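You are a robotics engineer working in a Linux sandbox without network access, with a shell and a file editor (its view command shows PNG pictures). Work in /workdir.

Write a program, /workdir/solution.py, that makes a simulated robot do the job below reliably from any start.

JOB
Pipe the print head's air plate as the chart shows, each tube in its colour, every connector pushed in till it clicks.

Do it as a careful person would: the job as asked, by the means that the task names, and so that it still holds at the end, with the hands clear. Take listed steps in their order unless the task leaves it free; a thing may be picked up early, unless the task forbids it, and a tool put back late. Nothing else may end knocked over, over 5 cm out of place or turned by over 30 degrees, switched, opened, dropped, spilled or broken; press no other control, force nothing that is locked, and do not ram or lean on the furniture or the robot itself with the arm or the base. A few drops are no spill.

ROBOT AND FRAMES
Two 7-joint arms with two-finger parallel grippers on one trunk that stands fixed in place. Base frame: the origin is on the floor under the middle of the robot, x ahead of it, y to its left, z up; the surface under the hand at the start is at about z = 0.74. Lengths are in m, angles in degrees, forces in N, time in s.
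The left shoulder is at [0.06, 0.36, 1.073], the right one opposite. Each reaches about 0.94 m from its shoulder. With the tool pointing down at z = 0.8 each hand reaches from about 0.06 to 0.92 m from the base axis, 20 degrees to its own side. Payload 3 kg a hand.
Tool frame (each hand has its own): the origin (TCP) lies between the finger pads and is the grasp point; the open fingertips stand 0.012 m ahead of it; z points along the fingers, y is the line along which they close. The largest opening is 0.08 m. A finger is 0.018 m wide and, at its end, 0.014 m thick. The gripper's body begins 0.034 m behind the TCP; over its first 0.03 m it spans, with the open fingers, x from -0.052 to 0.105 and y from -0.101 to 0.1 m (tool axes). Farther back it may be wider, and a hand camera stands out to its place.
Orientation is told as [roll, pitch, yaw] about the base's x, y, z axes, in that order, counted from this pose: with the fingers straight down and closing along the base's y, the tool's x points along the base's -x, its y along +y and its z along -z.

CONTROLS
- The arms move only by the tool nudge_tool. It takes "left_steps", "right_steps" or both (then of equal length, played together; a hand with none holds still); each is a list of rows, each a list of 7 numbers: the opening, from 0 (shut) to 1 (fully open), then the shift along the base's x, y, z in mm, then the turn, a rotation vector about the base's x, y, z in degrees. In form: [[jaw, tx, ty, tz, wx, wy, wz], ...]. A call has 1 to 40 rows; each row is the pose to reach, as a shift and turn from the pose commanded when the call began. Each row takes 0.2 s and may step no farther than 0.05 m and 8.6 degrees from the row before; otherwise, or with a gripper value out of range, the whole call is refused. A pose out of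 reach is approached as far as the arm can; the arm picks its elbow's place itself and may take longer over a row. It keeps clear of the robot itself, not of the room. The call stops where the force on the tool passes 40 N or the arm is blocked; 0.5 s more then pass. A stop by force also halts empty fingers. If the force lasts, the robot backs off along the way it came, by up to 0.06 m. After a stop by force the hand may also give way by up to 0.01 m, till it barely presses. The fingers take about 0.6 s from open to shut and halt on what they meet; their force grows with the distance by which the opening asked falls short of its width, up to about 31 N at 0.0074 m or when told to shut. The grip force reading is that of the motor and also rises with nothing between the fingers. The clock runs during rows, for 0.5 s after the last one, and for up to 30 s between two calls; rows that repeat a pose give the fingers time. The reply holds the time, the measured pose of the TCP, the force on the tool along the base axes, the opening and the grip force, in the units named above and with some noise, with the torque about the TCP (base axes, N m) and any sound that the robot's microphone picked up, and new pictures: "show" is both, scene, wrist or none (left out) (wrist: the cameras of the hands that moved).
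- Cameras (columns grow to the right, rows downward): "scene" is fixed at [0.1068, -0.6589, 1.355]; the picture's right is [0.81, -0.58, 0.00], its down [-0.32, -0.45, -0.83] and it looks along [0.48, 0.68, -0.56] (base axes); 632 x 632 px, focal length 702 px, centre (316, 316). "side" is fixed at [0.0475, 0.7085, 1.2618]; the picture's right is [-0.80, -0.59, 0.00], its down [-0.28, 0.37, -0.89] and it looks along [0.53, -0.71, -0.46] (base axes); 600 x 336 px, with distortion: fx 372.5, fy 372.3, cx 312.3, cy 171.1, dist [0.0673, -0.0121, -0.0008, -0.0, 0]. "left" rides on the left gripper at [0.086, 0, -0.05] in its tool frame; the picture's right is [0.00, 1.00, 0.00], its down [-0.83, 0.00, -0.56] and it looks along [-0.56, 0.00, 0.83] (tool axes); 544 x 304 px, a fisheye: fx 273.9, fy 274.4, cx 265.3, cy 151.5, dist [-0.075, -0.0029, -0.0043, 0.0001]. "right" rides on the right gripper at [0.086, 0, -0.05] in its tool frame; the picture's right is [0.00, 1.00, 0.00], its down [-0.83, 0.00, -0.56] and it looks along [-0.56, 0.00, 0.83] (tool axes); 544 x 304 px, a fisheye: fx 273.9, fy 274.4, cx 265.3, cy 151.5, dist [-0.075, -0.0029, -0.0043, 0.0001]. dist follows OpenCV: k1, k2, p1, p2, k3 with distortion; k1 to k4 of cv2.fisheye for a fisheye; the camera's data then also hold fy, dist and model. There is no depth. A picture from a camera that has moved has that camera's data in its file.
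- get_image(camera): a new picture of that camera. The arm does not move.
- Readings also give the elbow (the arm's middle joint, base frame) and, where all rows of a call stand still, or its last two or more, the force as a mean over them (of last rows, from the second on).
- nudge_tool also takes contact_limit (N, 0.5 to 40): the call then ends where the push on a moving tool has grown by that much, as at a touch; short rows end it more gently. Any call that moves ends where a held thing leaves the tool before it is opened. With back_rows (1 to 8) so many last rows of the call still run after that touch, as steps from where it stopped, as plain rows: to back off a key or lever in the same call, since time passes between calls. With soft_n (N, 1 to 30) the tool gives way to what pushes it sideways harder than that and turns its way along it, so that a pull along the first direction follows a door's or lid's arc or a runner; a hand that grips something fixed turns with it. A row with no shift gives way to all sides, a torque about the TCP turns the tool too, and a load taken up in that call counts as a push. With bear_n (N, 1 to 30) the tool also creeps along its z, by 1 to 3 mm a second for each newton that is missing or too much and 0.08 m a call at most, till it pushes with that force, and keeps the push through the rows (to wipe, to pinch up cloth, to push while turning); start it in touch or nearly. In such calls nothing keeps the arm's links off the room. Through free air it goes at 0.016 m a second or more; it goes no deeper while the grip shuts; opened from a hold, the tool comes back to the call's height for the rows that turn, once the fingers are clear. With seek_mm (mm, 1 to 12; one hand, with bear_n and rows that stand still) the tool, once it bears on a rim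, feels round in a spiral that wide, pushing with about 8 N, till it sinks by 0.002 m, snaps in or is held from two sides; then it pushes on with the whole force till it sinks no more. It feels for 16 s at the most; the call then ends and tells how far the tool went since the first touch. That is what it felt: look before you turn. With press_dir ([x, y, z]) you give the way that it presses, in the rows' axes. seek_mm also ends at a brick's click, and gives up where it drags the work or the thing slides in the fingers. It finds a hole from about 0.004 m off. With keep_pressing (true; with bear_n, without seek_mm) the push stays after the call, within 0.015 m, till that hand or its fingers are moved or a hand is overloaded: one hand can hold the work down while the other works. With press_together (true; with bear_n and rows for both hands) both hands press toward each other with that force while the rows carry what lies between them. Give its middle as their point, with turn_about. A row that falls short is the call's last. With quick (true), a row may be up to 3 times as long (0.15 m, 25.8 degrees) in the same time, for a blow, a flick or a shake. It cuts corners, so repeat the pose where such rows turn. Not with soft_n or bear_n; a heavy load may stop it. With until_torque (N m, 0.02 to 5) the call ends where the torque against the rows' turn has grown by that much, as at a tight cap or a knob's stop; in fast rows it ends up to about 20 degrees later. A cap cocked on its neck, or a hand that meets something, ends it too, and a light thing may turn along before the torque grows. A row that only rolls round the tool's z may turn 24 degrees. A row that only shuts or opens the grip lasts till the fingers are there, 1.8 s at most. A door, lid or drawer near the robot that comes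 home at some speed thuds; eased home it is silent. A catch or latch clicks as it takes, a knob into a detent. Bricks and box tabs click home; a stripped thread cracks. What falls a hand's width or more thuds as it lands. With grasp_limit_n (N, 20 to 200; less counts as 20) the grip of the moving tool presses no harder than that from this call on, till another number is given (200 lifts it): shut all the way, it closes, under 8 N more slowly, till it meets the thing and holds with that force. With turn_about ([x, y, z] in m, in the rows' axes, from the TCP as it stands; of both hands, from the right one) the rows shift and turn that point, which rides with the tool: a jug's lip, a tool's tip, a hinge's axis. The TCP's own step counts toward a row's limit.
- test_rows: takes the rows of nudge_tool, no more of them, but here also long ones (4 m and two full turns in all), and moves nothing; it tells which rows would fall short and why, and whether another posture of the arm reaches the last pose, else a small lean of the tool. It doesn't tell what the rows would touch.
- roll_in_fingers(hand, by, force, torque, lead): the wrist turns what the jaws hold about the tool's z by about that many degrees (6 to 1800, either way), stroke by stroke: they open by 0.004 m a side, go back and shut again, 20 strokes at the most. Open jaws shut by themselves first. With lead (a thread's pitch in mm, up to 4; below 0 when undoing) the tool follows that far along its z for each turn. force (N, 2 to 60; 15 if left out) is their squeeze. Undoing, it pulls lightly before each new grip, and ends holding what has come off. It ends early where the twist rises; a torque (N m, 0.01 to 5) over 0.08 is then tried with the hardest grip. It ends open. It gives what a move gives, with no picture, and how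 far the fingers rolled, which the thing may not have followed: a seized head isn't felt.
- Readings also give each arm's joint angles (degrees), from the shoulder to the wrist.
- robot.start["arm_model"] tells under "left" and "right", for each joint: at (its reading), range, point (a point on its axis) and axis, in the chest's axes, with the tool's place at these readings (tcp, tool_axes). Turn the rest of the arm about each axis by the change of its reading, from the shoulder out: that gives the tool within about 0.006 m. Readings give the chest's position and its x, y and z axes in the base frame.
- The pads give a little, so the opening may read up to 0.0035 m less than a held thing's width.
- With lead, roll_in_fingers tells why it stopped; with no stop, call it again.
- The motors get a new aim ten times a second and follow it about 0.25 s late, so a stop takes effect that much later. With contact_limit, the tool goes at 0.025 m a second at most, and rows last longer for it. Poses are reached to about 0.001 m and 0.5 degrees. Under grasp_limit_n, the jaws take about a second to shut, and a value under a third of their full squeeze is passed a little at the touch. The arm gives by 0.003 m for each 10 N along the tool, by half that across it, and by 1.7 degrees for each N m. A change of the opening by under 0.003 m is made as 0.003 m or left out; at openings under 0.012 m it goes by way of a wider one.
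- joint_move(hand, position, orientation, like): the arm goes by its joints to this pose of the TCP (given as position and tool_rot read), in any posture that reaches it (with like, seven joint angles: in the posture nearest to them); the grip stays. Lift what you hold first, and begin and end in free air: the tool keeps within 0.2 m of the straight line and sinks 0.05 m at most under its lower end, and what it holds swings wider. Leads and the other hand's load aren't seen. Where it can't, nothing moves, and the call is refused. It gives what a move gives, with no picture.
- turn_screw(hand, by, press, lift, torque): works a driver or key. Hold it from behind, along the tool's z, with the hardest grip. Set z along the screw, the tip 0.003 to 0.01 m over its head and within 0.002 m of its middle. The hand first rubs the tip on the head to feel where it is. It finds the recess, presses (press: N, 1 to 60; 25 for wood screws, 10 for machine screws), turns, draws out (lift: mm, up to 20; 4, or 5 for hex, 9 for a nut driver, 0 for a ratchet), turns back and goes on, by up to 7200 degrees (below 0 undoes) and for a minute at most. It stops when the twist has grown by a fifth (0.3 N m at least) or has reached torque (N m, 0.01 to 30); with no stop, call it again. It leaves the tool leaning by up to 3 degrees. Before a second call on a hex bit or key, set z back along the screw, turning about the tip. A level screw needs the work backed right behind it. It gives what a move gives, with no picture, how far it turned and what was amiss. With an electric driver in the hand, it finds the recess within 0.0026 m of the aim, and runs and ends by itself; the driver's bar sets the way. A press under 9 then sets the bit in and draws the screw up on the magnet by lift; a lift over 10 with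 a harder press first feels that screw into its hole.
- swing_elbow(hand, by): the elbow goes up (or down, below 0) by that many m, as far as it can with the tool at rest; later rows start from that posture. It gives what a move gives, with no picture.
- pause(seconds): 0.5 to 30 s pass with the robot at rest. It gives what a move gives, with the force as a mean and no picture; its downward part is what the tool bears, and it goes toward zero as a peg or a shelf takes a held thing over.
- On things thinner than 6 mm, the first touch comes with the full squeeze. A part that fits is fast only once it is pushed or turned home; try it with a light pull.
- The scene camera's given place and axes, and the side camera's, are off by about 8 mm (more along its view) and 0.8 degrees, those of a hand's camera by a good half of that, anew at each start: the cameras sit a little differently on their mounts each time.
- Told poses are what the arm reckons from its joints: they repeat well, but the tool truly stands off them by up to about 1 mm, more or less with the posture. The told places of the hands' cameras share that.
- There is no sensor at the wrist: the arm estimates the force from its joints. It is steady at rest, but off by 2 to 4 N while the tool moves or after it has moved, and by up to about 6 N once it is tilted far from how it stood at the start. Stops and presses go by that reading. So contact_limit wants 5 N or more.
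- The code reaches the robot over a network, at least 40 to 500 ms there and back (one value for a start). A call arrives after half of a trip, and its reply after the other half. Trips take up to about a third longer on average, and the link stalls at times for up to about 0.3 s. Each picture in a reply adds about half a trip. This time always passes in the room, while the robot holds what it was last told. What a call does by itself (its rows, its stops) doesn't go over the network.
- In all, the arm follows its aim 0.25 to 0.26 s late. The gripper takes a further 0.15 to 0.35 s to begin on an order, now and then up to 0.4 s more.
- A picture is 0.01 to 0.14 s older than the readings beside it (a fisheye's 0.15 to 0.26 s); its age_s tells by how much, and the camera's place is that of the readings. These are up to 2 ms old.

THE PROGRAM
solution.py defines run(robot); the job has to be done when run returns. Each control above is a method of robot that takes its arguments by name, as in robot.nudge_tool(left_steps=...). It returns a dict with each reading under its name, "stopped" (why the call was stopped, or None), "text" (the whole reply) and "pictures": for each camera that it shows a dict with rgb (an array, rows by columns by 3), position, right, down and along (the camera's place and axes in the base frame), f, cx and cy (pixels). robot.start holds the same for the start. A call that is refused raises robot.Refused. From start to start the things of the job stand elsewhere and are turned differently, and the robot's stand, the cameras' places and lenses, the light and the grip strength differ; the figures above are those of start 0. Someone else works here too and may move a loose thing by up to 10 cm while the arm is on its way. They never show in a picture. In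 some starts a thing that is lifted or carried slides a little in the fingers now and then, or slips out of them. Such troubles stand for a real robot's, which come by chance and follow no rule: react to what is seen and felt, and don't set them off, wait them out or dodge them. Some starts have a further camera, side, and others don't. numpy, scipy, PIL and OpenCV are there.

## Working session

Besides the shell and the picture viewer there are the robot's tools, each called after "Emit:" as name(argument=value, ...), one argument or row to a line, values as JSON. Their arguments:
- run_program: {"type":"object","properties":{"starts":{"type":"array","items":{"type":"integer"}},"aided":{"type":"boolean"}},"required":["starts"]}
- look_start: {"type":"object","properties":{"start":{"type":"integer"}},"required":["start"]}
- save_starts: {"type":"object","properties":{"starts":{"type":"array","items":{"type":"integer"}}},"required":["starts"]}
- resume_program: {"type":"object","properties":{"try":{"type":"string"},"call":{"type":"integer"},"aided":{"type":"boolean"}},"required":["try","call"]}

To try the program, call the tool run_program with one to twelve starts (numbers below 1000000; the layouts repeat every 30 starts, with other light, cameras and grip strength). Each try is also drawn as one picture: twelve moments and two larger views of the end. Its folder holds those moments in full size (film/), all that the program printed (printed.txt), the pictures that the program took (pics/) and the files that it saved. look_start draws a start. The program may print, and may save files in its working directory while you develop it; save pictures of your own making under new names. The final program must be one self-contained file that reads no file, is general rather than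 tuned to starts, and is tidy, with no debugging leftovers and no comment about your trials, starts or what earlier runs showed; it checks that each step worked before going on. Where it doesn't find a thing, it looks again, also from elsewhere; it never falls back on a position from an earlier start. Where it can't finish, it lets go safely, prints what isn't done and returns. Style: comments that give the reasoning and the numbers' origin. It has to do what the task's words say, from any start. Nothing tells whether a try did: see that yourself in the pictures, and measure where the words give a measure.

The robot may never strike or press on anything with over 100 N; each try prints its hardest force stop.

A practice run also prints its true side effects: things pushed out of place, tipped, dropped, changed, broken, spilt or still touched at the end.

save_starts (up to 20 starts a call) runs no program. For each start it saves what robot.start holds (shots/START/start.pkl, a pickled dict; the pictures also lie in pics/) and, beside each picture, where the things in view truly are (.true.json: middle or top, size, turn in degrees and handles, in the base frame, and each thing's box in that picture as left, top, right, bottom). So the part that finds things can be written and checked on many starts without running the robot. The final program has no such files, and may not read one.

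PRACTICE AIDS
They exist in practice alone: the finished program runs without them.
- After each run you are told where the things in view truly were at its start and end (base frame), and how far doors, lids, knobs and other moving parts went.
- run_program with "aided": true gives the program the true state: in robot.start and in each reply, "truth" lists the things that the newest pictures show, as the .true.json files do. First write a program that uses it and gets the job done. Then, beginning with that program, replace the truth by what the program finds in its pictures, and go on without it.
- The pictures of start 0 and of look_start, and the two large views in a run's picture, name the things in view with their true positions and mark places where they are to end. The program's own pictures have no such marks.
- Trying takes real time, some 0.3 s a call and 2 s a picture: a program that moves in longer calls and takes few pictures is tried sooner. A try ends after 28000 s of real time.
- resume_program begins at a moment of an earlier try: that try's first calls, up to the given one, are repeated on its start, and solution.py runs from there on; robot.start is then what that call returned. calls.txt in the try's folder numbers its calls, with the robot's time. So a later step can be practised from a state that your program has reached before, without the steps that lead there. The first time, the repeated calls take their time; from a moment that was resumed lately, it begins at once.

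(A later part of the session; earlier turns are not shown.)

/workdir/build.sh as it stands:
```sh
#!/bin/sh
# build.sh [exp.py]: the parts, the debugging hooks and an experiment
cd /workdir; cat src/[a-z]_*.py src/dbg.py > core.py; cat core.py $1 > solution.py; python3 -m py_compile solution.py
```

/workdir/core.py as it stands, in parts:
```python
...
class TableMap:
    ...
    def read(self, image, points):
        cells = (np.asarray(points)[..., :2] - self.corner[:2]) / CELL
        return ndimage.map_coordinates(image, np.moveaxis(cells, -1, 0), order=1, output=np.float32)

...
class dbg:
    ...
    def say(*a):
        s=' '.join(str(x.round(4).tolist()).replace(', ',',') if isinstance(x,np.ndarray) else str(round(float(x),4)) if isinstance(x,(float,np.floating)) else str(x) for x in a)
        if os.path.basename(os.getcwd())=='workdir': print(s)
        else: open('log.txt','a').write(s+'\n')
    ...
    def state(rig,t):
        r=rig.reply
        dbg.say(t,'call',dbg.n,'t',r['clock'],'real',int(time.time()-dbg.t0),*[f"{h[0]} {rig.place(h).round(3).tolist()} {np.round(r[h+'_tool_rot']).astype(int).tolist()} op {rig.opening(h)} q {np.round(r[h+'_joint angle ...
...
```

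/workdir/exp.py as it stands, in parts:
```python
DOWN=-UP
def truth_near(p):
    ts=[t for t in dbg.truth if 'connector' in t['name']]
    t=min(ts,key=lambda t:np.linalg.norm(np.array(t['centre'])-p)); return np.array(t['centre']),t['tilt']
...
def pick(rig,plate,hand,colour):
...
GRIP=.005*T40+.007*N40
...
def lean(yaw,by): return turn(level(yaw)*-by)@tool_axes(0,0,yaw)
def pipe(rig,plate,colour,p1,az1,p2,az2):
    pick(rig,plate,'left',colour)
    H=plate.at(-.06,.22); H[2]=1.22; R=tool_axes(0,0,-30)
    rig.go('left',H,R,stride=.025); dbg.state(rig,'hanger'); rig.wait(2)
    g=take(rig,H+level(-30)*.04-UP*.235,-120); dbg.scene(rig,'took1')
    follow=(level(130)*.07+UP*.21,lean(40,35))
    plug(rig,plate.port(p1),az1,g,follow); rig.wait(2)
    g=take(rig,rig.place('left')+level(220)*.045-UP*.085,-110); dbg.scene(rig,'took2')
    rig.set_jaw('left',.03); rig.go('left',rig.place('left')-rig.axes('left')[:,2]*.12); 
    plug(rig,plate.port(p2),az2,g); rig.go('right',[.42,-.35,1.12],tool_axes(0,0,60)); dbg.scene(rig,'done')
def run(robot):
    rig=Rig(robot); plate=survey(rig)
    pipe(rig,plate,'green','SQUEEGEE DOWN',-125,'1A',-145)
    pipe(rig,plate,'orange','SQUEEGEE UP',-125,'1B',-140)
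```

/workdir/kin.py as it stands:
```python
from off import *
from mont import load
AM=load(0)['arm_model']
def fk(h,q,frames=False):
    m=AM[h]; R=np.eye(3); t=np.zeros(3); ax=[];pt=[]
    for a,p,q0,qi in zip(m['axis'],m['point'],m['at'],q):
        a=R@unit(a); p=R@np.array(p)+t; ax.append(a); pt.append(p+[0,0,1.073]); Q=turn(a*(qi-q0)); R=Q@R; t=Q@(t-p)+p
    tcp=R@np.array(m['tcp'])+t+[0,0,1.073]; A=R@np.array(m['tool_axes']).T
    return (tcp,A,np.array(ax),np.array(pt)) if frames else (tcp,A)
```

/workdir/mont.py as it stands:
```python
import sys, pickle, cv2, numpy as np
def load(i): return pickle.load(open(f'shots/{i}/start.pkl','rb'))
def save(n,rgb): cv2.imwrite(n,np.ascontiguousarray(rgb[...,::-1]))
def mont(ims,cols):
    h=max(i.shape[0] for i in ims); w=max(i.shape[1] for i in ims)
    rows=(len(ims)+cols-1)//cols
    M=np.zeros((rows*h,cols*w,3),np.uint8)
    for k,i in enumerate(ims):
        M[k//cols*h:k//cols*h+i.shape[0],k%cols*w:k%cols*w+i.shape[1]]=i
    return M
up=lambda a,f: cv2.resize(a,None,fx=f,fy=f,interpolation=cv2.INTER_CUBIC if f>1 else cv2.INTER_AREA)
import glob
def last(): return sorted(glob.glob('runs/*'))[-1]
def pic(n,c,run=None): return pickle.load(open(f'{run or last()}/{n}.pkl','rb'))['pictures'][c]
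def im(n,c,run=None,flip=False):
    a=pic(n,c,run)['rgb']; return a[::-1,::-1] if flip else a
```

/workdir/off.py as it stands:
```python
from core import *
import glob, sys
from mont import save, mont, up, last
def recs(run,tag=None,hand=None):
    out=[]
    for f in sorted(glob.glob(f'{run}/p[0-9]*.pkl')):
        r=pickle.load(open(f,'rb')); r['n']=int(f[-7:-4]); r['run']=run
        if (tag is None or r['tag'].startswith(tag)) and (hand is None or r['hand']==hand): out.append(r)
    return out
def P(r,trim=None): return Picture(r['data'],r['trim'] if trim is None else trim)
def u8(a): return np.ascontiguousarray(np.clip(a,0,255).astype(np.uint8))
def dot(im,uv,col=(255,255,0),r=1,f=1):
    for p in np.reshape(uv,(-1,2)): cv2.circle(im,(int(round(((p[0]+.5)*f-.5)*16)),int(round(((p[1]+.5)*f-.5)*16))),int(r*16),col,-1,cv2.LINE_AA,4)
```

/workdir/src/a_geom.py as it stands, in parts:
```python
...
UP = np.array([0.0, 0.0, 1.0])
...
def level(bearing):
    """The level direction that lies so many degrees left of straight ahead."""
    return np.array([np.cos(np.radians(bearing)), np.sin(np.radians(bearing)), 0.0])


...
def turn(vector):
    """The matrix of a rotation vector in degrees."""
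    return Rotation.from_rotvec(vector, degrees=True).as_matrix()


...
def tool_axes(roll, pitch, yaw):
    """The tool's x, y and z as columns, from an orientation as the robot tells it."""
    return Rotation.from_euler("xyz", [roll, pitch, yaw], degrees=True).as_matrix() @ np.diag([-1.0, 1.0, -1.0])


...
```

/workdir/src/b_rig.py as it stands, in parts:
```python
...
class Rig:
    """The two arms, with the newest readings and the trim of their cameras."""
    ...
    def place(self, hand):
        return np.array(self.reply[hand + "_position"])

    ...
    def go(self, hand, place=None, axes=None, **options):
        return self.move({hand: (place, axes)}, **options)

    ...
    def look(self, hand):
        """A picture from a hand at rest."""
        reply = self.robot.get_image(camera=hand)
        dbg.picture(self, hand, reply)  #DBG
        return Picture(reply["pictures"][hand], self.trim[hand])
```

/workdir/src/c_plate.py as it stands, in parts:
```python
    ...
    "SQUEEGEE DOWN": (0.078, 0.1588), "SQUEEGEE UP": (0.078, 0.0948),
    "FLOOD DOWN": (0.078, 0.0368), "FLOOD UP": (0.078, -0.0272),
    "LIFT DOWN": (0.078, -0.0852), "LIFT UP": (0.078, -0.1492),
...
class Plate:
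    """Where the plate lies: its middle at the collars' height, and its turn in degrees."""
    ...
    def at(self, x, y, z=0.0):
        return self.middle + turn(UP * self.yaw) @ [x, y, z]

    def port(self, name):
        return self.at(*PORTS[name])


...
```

```bash
cd /workdir && cat $(ls -d runs/* | tail -1)/log.txt | cut -c1-260
```

```text
calibrated 76 0.18 [0.5797,0.0302,0.7957,0.0173] [-2.0,3.0,-0.8,-3.1,-5.6,-8.2] [-1.9,0.2,0.3,5.1,0.3,-4.6]
pinch 0.0 [0.4566,0.3708,0.744] 111.5521
   call 23 39.0 STOP stopped in row 2 (left hand): the force on the tool changed by as much as was asked; the commanded pose now li [] FL [1.0, 0.1, 0.8] FR [-1.2, 0.0, -0.3]
down call 23 t 39.0 real 38 l [0.456,0.371,0.753] [0,0,112] op 0.0164 q [4,22,-3,153,13,5,100] r [0.421,-0.35,1.12] [0,0,60] op 0.08 q [3,-36,-1,145,-1,71,-58]
pinched call 24 t 40.9 real 41 l [0.457,0.371,0.752] [0,0,112] op 0.0027 q [4,22,-3,153,13,5,100] r [0.421,-0.35,1.12] [0,0,60] op 0.08 q [3,-36,-1,145,-1,71,-58]
lifted call 25 t 44.2 real 47 l [0.456,0.371,1.061] [0,0,112] op 0.0027 q [9,-26,-10,146,-5,60,114] r [0.421,-0.35,1.12] [0,0,60] op 0.08 q [3,-36,-1,145,-1,71,-58]
hanger call 26 t 48.5 real 55 l [0.52,0.25,1.219] [0,0,-30] op 0.0027 q [40,-17,-22,114,-6,82,-11] r [0.421,-0.35,1.12] [0,0,60] op 0.08 q [3,-36,-1,145,-1,70,-58]
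hang [0.658,0.264,0.746] 90 guess off [0.1037,0.0338,-0.239]
   call 32 60.5 STOP stopped in row 10 (right hand): the force on the tool passed its limit at 57 N (the readings are from after th [] FL [-1.1, 0.9, -1.1] FR [-5.3, -2.5, 3.0]
   call 33 61.5 STOP stopped in row 2 (right hand): the force on the tool passed its limit at 40 N (the readings are from after the [] FL [-0.3, 0.4, 0.5] FR [-8.0, -1.1, 1.3]
pre [0.658,0.264,0.746] 90
held [-20.2682,-17.8166,64.4198] 90
took call 36 t 64.2 real 84 l [0.52,0.25,1.219] [0,0,-30] op 0.0027 q [40,-17,-22,114,-6,82,-11] r [0.614,0.223,0.782] [0,-40,61] op 0.0 q [34,62,17,83,11,-2,-35]
over port [0.0003,0.075,-0.0497]
hover call 43 t 72.0 real 101 l [0.613,0.243,1.01] [-35,0,40] op 0.0027 q [38,0,-27,135,54,27,6] r [0.61,0.153,0.86] [0,-40,55] op 0.0 q [28,45,18,104,12,-6,-30]
 None
in [0.0003,0.075,-0.0497]
   call 48 88.6 STOP stopped in row 1 (right hand): the force on the tool changed by as much as was asked; the commanded pose now l [] FL [2.6, -0.3, 0.0] FR [-1.7, -0.4, -1.2]
hang [0.658,0.264,0.746] 90 guess off [0.0796,0.0503,-0.1796]
   call 55 100.6 STOP stopped in row 8 (right hand): the force on the tool passed its limit at 137 N (the readings are from after th [] FL [1.0, 0.7, -1.0] FR [-3.2, -1.5, 1.4]
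   call 56 101.9 STOP stopped in row 3 (right hand): the force on the tool passed its limit at 60 N (the readings are from after the [] FL [2.0, 1.3, -0.2] FR [-3.0, 2.0, 1.3]
pre [0.658,0.264,0.746] 90
held [-16.8814,-14.8526,78.9363] 90
took call 59 t 104.1 real 167 l [0.613,0.243,1.011] [-35,0,40] op 0.0027 q [38,0,-27,135,54,27,6] r [0.621,0.21,0.796] [0,-39,69] op 0.0 q [25,62,26,85,6,3,-44]
over port [-0.0047,-0.2264,-0.0497]
hover call 68 t 116.1 real 182 l [0.569,0.295,1.109] [-35,0,40] op 0.0298 q [29,-19,-25,140,29,36,23] r [0.47,-0.02,0.873] [0,-40,35] op 0.0 q [18,24,30,148,28,-33,-24]
 None
in [-0.0047,-0.2264,-0.0497]
pinch 0.7008 [0.6616,0.3647,0.744] 94.72
   call 82 148.1 STOP stopped in row 2 (left hand): the force on the tool changed by as much as was asked; the commanded pose now li [] FL [-0.8, 2.2, 1.1] FR [-0.4, -0.8, -1.2]
down call 82 t 148.1 real 215 l [0.662,0.364,0.752] [0,0,95] op 0.0165 q [21,42,-20,112,27,30,76] r [0.421,-0.349,1.119] [0,0,60] op 0.022 q [2,-36,0,145,0,70,-58]
pinched call 83 t 150.1 real 219 l [0.662,0.364,0.752] [0,0,95] op 0.0026 q [20,42,-20,112,27,30,76] r [0.421,-0.349,1.119] [0,0,60] op 0.022 q [2,-36,0,145,0,70,-58]
lifted call 84 t 153.4 real 232 l [0.662,0.365,1.06] [0,0,95] op 0.0026 q [30,11,-32,108,7,63,90] r [0.421,-0.349,1.119] [0,0,60] op 0.022 q [2,-36,0,145,0,70,-58]
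hanger call 85 t 157.3 real 239 l [0.52,0.25,1.22] [0,0,-30] op 0.0026 q [43,-18,-25,114,-7,83,-10] r [0.421,-0.349,1.119] [0,0,60] op 0.022 q [2,-36,0,145,0,70,-58]
hang [0.545,0.23,0.975] 3 guess off [-0.0093,-0.0002,-0.01]
pre [0.548,0.234,0.975] 3
held [-6.7341,0.4934,10.9704] 3
took call 95 t 172.6 real 277 l [0.52,0.25,1.22] [0,0,-30] op 0.0026 q [42,-18,-25,114,-7,82,-10] r [0.542,0.223,0.979] [-1,-40,60] op 0.0116 q [43,31,10,105,16,5,-26]
over port [0.0003,0.001,0.0273]
hover call 102 t 180.3 real 303 l [0.613,0.179,1.011] [-35,0,40] op 0.0026 q [43,2,-25,133,55,23,11] r [0.652,0.115,0.828] [0,-40,55] op 0.0116 q [20,51,23,100,14,-5,-41]
 None
in [0.0023,0.004,0.0183]
   call 107 OFF right 0.0048 0 [13,49,28,106,10,-7,-42]
hang [0.579,0.14,0.925] 14 guess off [0.0009,-0.0097,-0.0009]
pre [0.58,0.14,0.925] 14
held [-3.7634,0.3798,9.0329] 12
took call 118 t 217.1 real 403 l [0.613,0.178,1.011] [-35,0,40] op 0.0026 q [43,2,-24,133,55,23,11] r [0.576,0.133,0.93] [0,-40,70] op 0.012 q [6,37,40,113,6,3,-44]
   call 126 OFF right 0.0067 0.1 [41,30,-1,143,0,-33,0]
over port [-0.0017,0.0026,0.0343]
hover call 127 t 227.7 real 430 l [0.568,0.232,1.109] [-35,0,40] op 0.0296 q [35,-18,-23,140,29,31,29] r [0.486,0.001,0.834] [0,-40,40] op 0.0119 q [41,30,-1,143,0,-33,0]
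 None
in [-0.0017,0.0026,0.0303]
   call 132 OFF right 0.0361 0 [39,30,2,143,3,-33,-3]
```

```bash
cd /workdir && sed -n '100,135p' runs/013_start0/calls.txt | tr '\n' ';'; ls runs/013_start0/s*.png; python3 -c "
from off import *
R='runs/013_start0'
ims=[cv2.imread(f)[...,::-1][:520,40:] for f in sorted(glob.glob(R+'/s*.png'))[5:9]]
save('v/a.png',mont(ims,2))
for r in recs(R,'in')[2:]: print(r['reply']['text'])
"
```

```text
100 178.4 s get_image;101 180.3 s nudge_tool;102 180.7 s get_image;103 181.0 s get_image;104 198.7 s nudge_tool;105 198.9 s get_image;106 201.3 s nudge_tool;107 203.4 s nudge_tool;108 204.9 s nudge_tool;109 207.6 s pause;110 209.3 s nudge_tool;111 209.6 s get_image;112 211.4 s nudge_tool;113 211.6 s get_image;114 212.7 s nudge_tool;115 214.8 s nudge_tool;116 215.1 s get_image;117 217.1 s nudge_tool;118 217.2 s get_image;119 217.5 s get_image;120 219.8 s nudge_tool;121 221.3 s nudge_tool;122 224.0 s nudge_tool;123 224.2 s get_image;124 225.8 s nudge_tool;125 226.0 s get_image;126 227.7 s nudge_tool;127 227.9 s get_image;128 228.2 s get_image;129 241.0 s nudge_tool;130 241.2 s get_image;131 243.2 s nudge_tool;132 244.1 s nudge_tool;133 245.4 s nudge_tool;134 251.5 s nudge_tool;135 251.8 s get_image;runs/013_start0/s037_took1.png
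runs/013_start0/s044_hover.png
runs/013_start0/s060_took2.png
runs/013_start0/s069_hover.png
runs/013_start0/s076_done.png
runs/013_start0/s096_took1.png
runs/013_start0/s103_hover.png
runs/013_start0/s119_took2.png
runs/013_start0/s128_hover.png
runs/013_start0/s135_done.png
clock: 198.7
left_position: [0.6125, 0.1785, 1.011]
left_tool_rot: [-35.1, 0.0, 39.7]
left_ft_force: [1.1, 0.5, 0.3]
left_mean force: [1.34, 1.67, 0.29]
left_ft_torque: [0.24, 0.05, -0.13]
left_opening: 0.0026
left_grasp_force: 31.3
left_joint angles: [42.8, 2.5, -24.5, 133.1, 54.7, 23.0, 10.9]
left_elbow: [0.1481, 0.325, 1.3862]
right_position: [0.6531, 0.1174, 0.8152]
right_tool_rot: [-0.2, -40.3, 57.9]
right_ft_force: [-2.8, 0.5, 7.0]
right_mean force: [-3.21, -1.03, 7.26]
right_ft_torque: [0.14, -0.23, -0.15]
right_opening: 0.0117
right_grasp_force: 30.7
right_joint angles: [17.3, 53.9, 25.7, 98.0, 10.4, -5.2, -42.1]
right_elbow: [0.3351, -0.2369, 1.1989]
right joints allow a turn about the tool's z of: [110.0, -230.0]
the right tool went since the first touch: [0.0016, 0.0023, -0.007]
chest position: [-0.0, 0.0001, 1.0731]
chest axes: [[1.0, 0.0, 0.0001], [0.0, 1.0, 0.0], [-0.0001, 0.0, 1.0]]
stops so far: 4, the hardest at 137 N
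clock: 241.0
left_position: [0.5685, 0.2317, 1.1089]
left_tool_rot: [-35.1, 0.0, 39.7]
left_ft_force: [2.1, 2.3, 0.0]
left_mean force: [2.12, 2.29, 0.06]
left_ft_torque: [-0.09, 0.07, -0.24]
left_opening: 0.0296
left_grasp_force: 0.1
left_joint angles: [34.7, -17.7, -22.7, 140.1, 28.8, 31.4, 29.4]
left_elbow: [0.059, 0.4, 1.3971]
right_position: [0.4859, 0.0013, 0.8302]
right_tool_rot: [-0.2, -39.5, 40.1]
right_ft_force: [-0.3, -1.0, -1.1]
right_mean force: [-0.36, -1.03, -1.02]
right_ft_torque: [0.05, -0.22, 0.08]
right_opening: 0.0119
right_grasp_force: 31.2
right_joint angles: [41.4, 30.1, -0.8, 142.9, 0.5, -32.5, 0.3]
right_elbow: [0.233, -0.2089, 1.305]
right hand out of reach, approached as far as the arm can: row 2, 3, 4, 5 (row 2: joint 6 at its end (1 is at the shoulder); short by 0.0 m and 0.0 degrees)
right joints allow a turn about the tool's z of: [130.0, -200.0]
chest position: [0.0001, 0.0001, 1.0731]
chest axes: [[1.0, 0.0, 0.0], [0.0, 1.0, 0.0], [0.0, 0.0, 1.0]]
stops so far: 4, the hardest at 137 N
```

View /workdir/v/a.png

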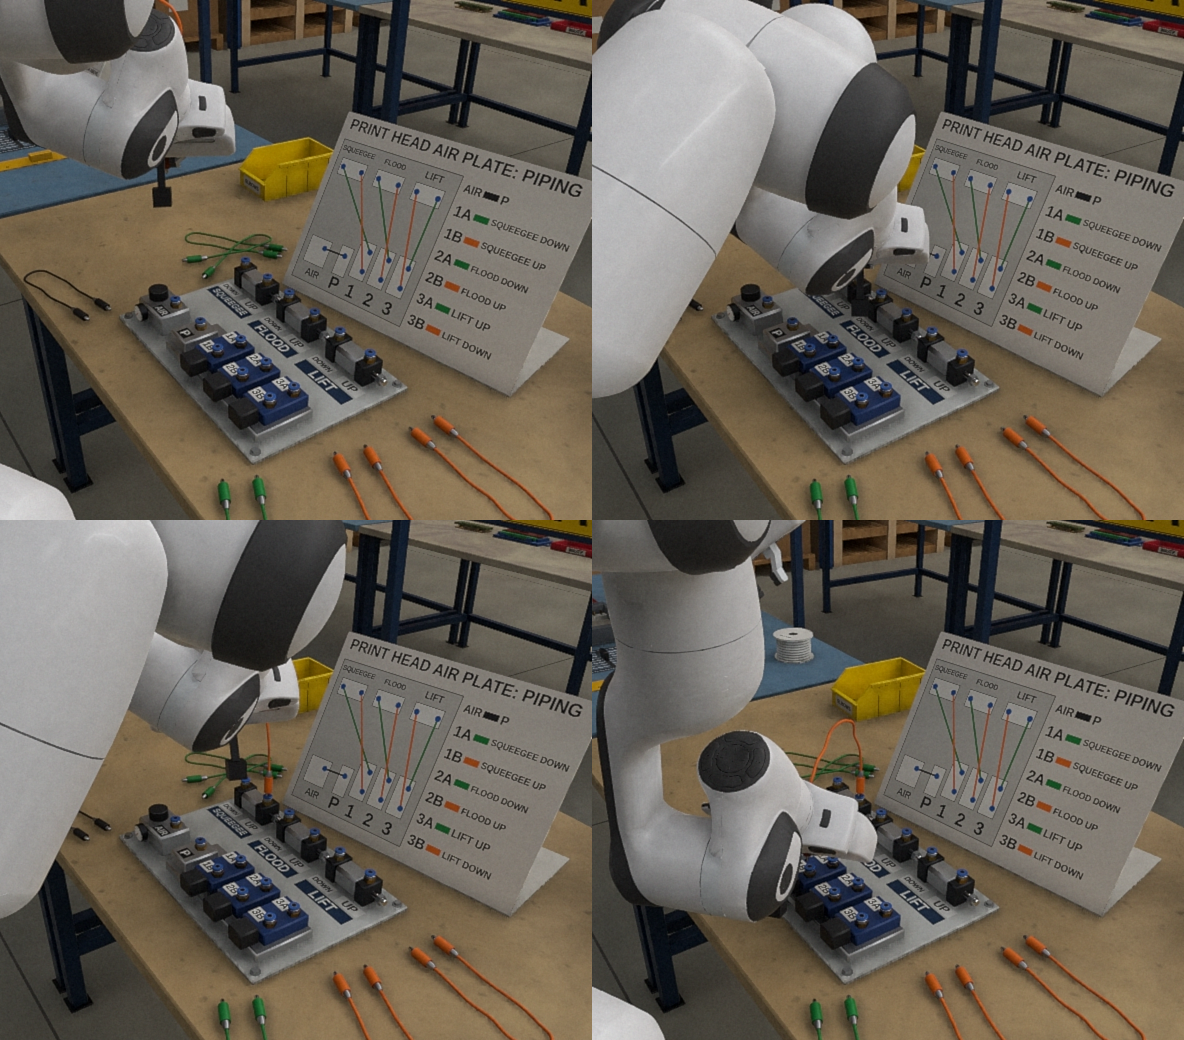

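```bash
cd /workdir && cat >> kin.py <<'EOF'
RANGE=np.array(AM['right']['range'])
def step_to(h,q,p,R,n=None):
    "least-norm tracking along a straight line"
    q=np.array(q,float); p0,R0=fk(h,q); w=Rotation.from_matrix(R@R0.T).as_rotvec()
    n=n or int(max(np.linalg.norm(p-p0)/.02,np.degrees(np.linalg.norm(w))/4))+2
    for t in list(np.arange(1,n+1)/n)+[1,1]:
        tcp,A,ax,pt=fk(h,q,True); e=np.r_[p0+(p-p0)*t-tcp,.3*Rotation.from_matrix(Rotation.from_rotvec(w*t).as_matrix()@R0@A.T).as_rotvec()]
        J=np.r_[np.cross(ax,tcp-pt).T,.3*ax.T]
        q+=np.degrees(J.T@np.linalg.solve(J@J.T+1e-4*np.eye(6),e))
    return q
def wrist(h,q): return fk(h,q,True)[3][4]
EOF
cat > t9.py <<'EOF'
from kin import *
I=lambda q: str(np.round(q).astype(int).tolist()).replace(', ',',')
for mid in ((.47,-.12),(.48,-.02),(.58,.03),(.63,.035),(.63,-.17),(.52,-.165)):
    pl=Plate([*mid,.796],0); print(mid)
    q0=step_to('right',AM['right']['at'],pl.at(-.03,-.1,.25),tool_axes(0,-10,110))
    for n,az in (('AIR',-60),('1A',-60),('1B',-105),('2B',-95),('3A',-85),('SQUEEGEE DOWN',-120),('SQUEEGEE UP',-120),('FLOOD UP',-120),('LIFT UP',-120)):
        p=pl.port(n)+UP*.018
        q=step_to('right',q0,p+UP*.12,tool_axes(0,-40,110)); q=step_to('right',q,p+UP*.08,tool_axes(0,-40,az+180)); q=step_to('right',q,p,tool_axes(0,-40,az+180))
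        m=np.minimum(q-RANGE[:,0],RANGE[:,1]-q)
        print('  ',n[:10],az,I(q),'margin',int(m.min()),'wrist',I((wrist('right',q)-p)*1000))
EOF
python3 t9.py
```

```text
(0.47, -0.12)
   AIR -60 [35,21,3,135,70,41,-144] margin 38 wrist [-6,-94,204]
   1A -60 [29,17,-9,142,61,50,-153] margin 31 wrist [2,-83,209]
   1B -105 [37,9,-7,155,116,32,-157] margin 18 wrist [-51,-60,211]
   2B -95 [32,7,-15,159,94,39,-157] margin 15 wrist [-40,-68,211]
   3A -85 [22,12,-19,152,72,47,-156] margin 22 wrist [-29,-74,210]
   SQUEEGEE D -120 [36,35,7,112,118,9,-135] margin 42 wrist [-97,-43,199]
   SQUEEGEE U -120 [32,30,4,120,118,15,-139] margin 46 wrist [-92,-42,201]
   FLOOD UP -120 [26,23,-3,132,111,25,-142] margin 41 wrist [-87,-42,203]
   LIFT UP -120 [18,20,-11,138,99,35,-143] margin 35 wrist [-85,-42,204]
(0.48, -0.02)
   AIR -60 [31,30,16,123,64,34,-132] margin 50 wrist [-13,-109,196]
   1A -60 [26,22,5,134,63,44,-144] margin 40 wrist [-6,-94,204]
   1B -105 [36,16,7,144,125,24,-155] margin 30 wrist [-54,-60,210]
   2B -95 [31,12,1,150,106,32,-153] margin 23 wrist [-46,-69,209]
   3A -85 [23,14,-5,148,82,40,-151] margin 25 wrist [-36,-77,208]
   SQUEEGEE D -120 [16,54,43,99,75,-17,-107] margin 16 wrist [-130,-56,175]
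   SQUEEGEE U -120 [31,40,16,104,114,3,-133] margin 35 wrist [-99,-43,197]
   FLOOD UP -120 [25,30,9,121,115,15,-139] margin 47 wrist [-90,-42,202]
   LIFT UP -120 [18,23,1,132,107,25,-142] margin 42 wrist [-87,-42,203]
(0.58, 0.03)
   AIR -60 [18,46,28,102,36,36,-112] margin 53 wrist [-17,-134,180]
   1A -60 [9,36,22,114,43,43,-127] margin 60 wrist [-15,-115,193]
   1B -105 [15,30,27,125,106,12,-144] margin 45 wrist [-71,-62,204]
   2B -95 [10,25,22,132,89,23,-140] margin 41 wrist [-63,-76,202]
   3A -85 [4,26,17,130,67,34,-137] margin 43 wrist [-53,-89,200]
   SQUEEGEE D -120 [34,58,14,81,34,4,-56] margin 37 wrist [-148,-112,127]
   SQUEEGEE U -120 [24,53,22,92,44,1,-71] margin 33 wrist [-150,-92,141]
   FLOOD UP -120 [7,47,32,104,67,1,-104] margin 33 wrist [-132,-58,172]
   LIFT UP -120 [0,38,24,113,82,12,-123] margin 45 wrist [-112,-47,189]
(0.63, 0.035)
   AIR -60 [15,52,30,91,26,41,-107] margin 46 wrist [-16,-141,175]
   1A -60 [5,43,26,103,33,45,-121] margin 55 wrist [-16,-123,187]
   1B -105 [3,38,38,119,86,6,-132] margin 38 wrist [-86,-68,196]
   2B -95 [1,31,30,125,74,20,-131] margin 48 wrist [-74,-83,196]
   3A -85 [-4,32,23,122,56,33,-129] margin 52 wrist [-60,-96,194]
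   SQUEEGEE D -120 [42,110,20,-14,1,47,-32] margin -20 wrist [-136,-141,111]
   SQUEEGEE U -120 [25,59,18,80,32,7,-61] margin 40 wrist [-150,-105,131]
   FLOOD UP -120 [9,51,27,97,48,5,-86] margin 38 wrist [-145,-75,155]
   LIFT UP -120 [-4,44,28,105,62,11,-107] margin 43 wrist [-130,-56,175]
(0.63, -0.17)
   AIR -60 [7,35,16,114,43,48,-132] margin 60 wrist [-13,-109,196]
   1A -60 [-1,33,9,114,38,57,-141] margin 59 wrist [-8,-98,202]
   1B -105 [1,22,13,135,85,30,-141] margin 39 wrist [-74,-63,203]
   2B -95 [-3,22,7,134,69,40,-142] margin 39 wrist [-60,-75,203]
   3A -85 [-9,28,4,124,52,51,-142] margin 50 wrist [-47,-84,203]
   SQUEEGEE D -120 [11,48,22,97,60,8,-96] margin 41 wrist [-139,-65,164]
   SQUEEGEE U -120 [6,45,21,102,67,12,-106] margin 44 wrist [-130,-57,174]
   FLOOD UP -120 [-2,39,16,108,72,22,-117] margin 54 wrist [-119,-49,184]
   LIFT UP -120 [-9,37,9,110,69,32,-122] margin 62 wrist [-113,-47,189]
(0.52, -0.165)
   AIR -60 [25,23,5,132,61,45,-143] margin 41 wrist [-6,-95,204]
   1A -60 [16,21,-5,135,52,53,-152] margin 38 wrist [1,-85,208]
   1B -105 [23,12,-4,151,103,34,-153] margin 22 wrist [-57,-60,209]
   2B -95 [17,11,-10,152,82,41,-154] margin 21 wrist [-45,-69,209]
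   3A -85 [9,17,-14,143,63,50,-154] margin 30 wrist [-32,-76,209]
   SQUEEGEE D -120 [24,36,14,111,104,10,-129] margin 42 wrist [-104,-44,194]
   SQUEEGEE U -120 [21,32,9,118,104,16,-133] margin 48 wrist [-100,-43,197]
   FLOOD UP -120 [14,26,1,127,98,26,-136] margin 47 wrist [-95,-43,200]
   LIFT UP -120 [7,25,-6,130,88,36,-138] margin 44 wrist [-92,-42,201]
```

```bash
cd /workdir && python3 - <<'EOF'
s=open('exp.py').read()
open('exp_base.py','w').write(s[:s.index('def pipe(')])
EOF
cat > e1.py <<'EOF'
def known(rig,run='013_start0'):
    m,y,rig.trim=pickle.load(open(f'/workdir/runs/{run}/cal.pkl','rb')); return Plate(m,y)
def run(robot):
    rig=Rig(robot); plate=known(rig)
    rig.go('right',[.5,-.1,1.08],tool_axes(0,-10,95))
    pick(rig,plate,'left','black')
    H=np.array([.47,.2,1.22]); rig.go('left',H,tool_axes(0,0,0),stride=.025); dbg.state(rig,'hanger')
    guess=H+level(0)*.035-UP*.245; az=-90; R=tool_axes(0,-40,az+180); rig.jaw['right']=.4
    dbg.tag='hang'
    for side in (1,-1):
        rig.go('right',guess-R@GRIP+level(az)*.07+UP*.04+side*.045*level(az+90),R,hold=2); rig.look('right')
    c,tilt=truth_near(guess); dbg.say('hang',c,tilt,'guess off',c-guess); dbg.state(rig,'view')
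    assert np.linalg.norm(c-guess)<.06
    dbg.tag='probe'
    for alpha,roll,off in ((40,0,-.01),(50,0,-.01),(30,0,-.01),(30,12,-.01),(30,20,-.01),(30,28,-.01),(30,-20,-.01)):
        R=turn(level(az)*roll)@tool_axes(0,-alpha,az+180); p=c+R@np.array([np.sin(np.radians(alpha)),0,np.cos(np.radians(alpha))])*-.005
        rig.go('right',p+level(az)*.05,R); rig.go('right',p+level(az)*off,R,stride=.01,hold=8); rig.look('right'); c2,t=truth_near(c)
        dbg.say(alpha,roll,'offset',-(c2-rig.place('right'))@level(az)*1000,'moved',(c2-c)*1000,t)
        rig.go('right',p+level(az)*.05,R)
EOF
cat exp_base.py e1.py > exp.py; ./build.sh exp.py
```

```text
(no output)
```

Emit:
run_program(
  starts=[0],
  aided=true,
)

```text
start 0: the program ran to its end; ended at 72 s after 42 calls; force stops 0; side effects: air tube black is still touched; picture: runs/014_start0/film.png
truly, at the start (base frame, m): black air tube middle [0.392, 0.361, 0.743]; black tube connector middle [0.394, 0.256, 0.746], turned 31.0 degrees; black tube connector middle [0.433, 0.265, 0.746], turned -178.0 degrees; green air tube middle [0.722, 0.356, 0.744]; green tube connector middle [0.756, 0.254, 0.746], turned -155.0 degrees; green tube connector middle [0.781, 0.276, 0.746], turned -157.0 degrees; orange air tube middle [0.682, 0.364, 0.744]; orange tube connector middle [0.658, 0.264, 0.746], turned 174.0 degrees; orange tube connector middle [0.683, 0.261, 0.747], turned -153.0 degrees; green air tube middle [0.362, -0.285, 0.742]; green tube connector middle [0.387, -0.183, 0.746], turned -24.0 degrees; green tube connector middle [0.423, -0.2, 0.746], turned -24.0 degrees; orange air tube middle [0.516, -0.326, 0.743]; orange tube connector middle [0.526, -0.222, 0.746],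 turned 87.0 degrees; orange tube connector middle [0.564, -0.234, 0.746], turned 2.0 degrees; green air tube middle [0.477, 0.37, 0.743]
truly, at the end (base frame, m): black air tube middle [0.492, 0.201, 1.142]; black tube connector middle [0.503, 0.204, 0.993], turned 89.0 degrees; black tube connector middle [0.421, 0.201, 1.118], turned 87.0 degrees; green air tube middle [0.722, 0.356, 0.744]; green tube connector middle [0.756, 0.254, 0.746], turned -155.0 degrees; green tube connector middle [0.781, 0.276, 0.746], turned -157.0 degrees; orange air tube middle [0.682, 0.364, 0.744]; orange tube connector middle [0.658, 0.264, 0.746], turned 174.0 degrees; orange tube connector middle [0.683, 0.261, 0.747], turned -153.0 degrees; green air tube middle [0.362, -0.285, 0.742]; green tube connector middle [0.387, -0.183, 0.746], turned -24.0 degrees; green tube connector middle [0.423, -0.2, 0.746], turned -24.0 degrees; orange air tube middle [0.516, -0.326, 0.743]; orange tube connector middle [0.526, -0.222, 0.746], turned 87.0 degrees; orange tube connector middle [0.564, -0.234, 0.746], turned 2.0 degrees; green air tube middle [0.477, 0.37, 0.743]
```

```bash
cd /workdir && cat $(ls -d runs/* | tail -1)/log.txt | cut -c1-230; python3 -c "
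from off import *
rs=recs(last(),'hang')+recs(last(),'probe')[1::3]
save('v/a.png',mont([r['data']['rgb'][::-1,::-1] for r in rs],2))"
```

```text
pinch 0.0 [0.4147,0.3764,0.744] 103.8781
   call 7 13.0 STOP stopped in row 2 (left hand): the force on the tool changed by as much as was asked; the commanded pose now li [] FL [-0.9, 2.1, 1.0] FR [-1.2, 0.4, -1.4]
down call 7 t 13.0 real 12 l [0.415,0.376,0.752] [0,0,104] op 0.0164 q [-2,20,-1,160,-1,0,102] r [0.5,-0.1,1.081] [0,-10,95] op 0.08 q [17,-9,10,128,13,57,-74]
pinched call 8 t 14.8 real 16 l [0.415,0.376,0.752] [0,0,104] op 0.0027 q [-1,20,-1,160,-1,0,102] r [0.5,-0.1,1.081] [0,-10,95] op 0.08 q [17,-9,10,128,13,57,-74]
lifted call 9 t 18.2 real 22 l [0.415,0.376,1.06] [0,0,104] op 0.0027 q [0,-34,-3,153,-2,61,103] r [0.5,-0.1,1.08] [0,-10,95] op 0.08 q [17,-9,10,128,13,57,-74]
hanger call 10 t 21.5 real 29 l [0.47,0.2,1.22] [0,0,0] op 0.0027 q [29,-21,-6,119,-2,83,23] r [0.5,-0.1,1.081] [0,-10,95] op 0.08 q [17,-9,10,128,13,57,-74]
hang [0.503,0.199,0.993] 3 guess off [-0.002,-0.001,0.018]
view call 14 t 26.0 real 41 l [0.47,0.2,1.22] [0,0,0] op 0.0027 q [29,-22,-6,119,-2,82,23] r [0.46,0.123,1.02] [0,-40,90] op 0.0318 q [24,9,25,124,55,27,-88]
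40 0 offset 19.1 moved [0.0,29.0,0.0] 1
50 0 offset 5.1 moved [0.0,14.0,0.0] 2
30 0 offset 32.9 moved [0.0,43.0,1.0] 3
30 12 offset 0.5 moved [2.0,10.0,-1.0] 2
30 20 offset -0.0 moved [1.0,11.0,0.0] 2
30 28 offset 0.2 moved [0.0,10.0,0.0] 2
30 -20 offset -0.3 moved [-1.0,10.0,-1.0] 2
```

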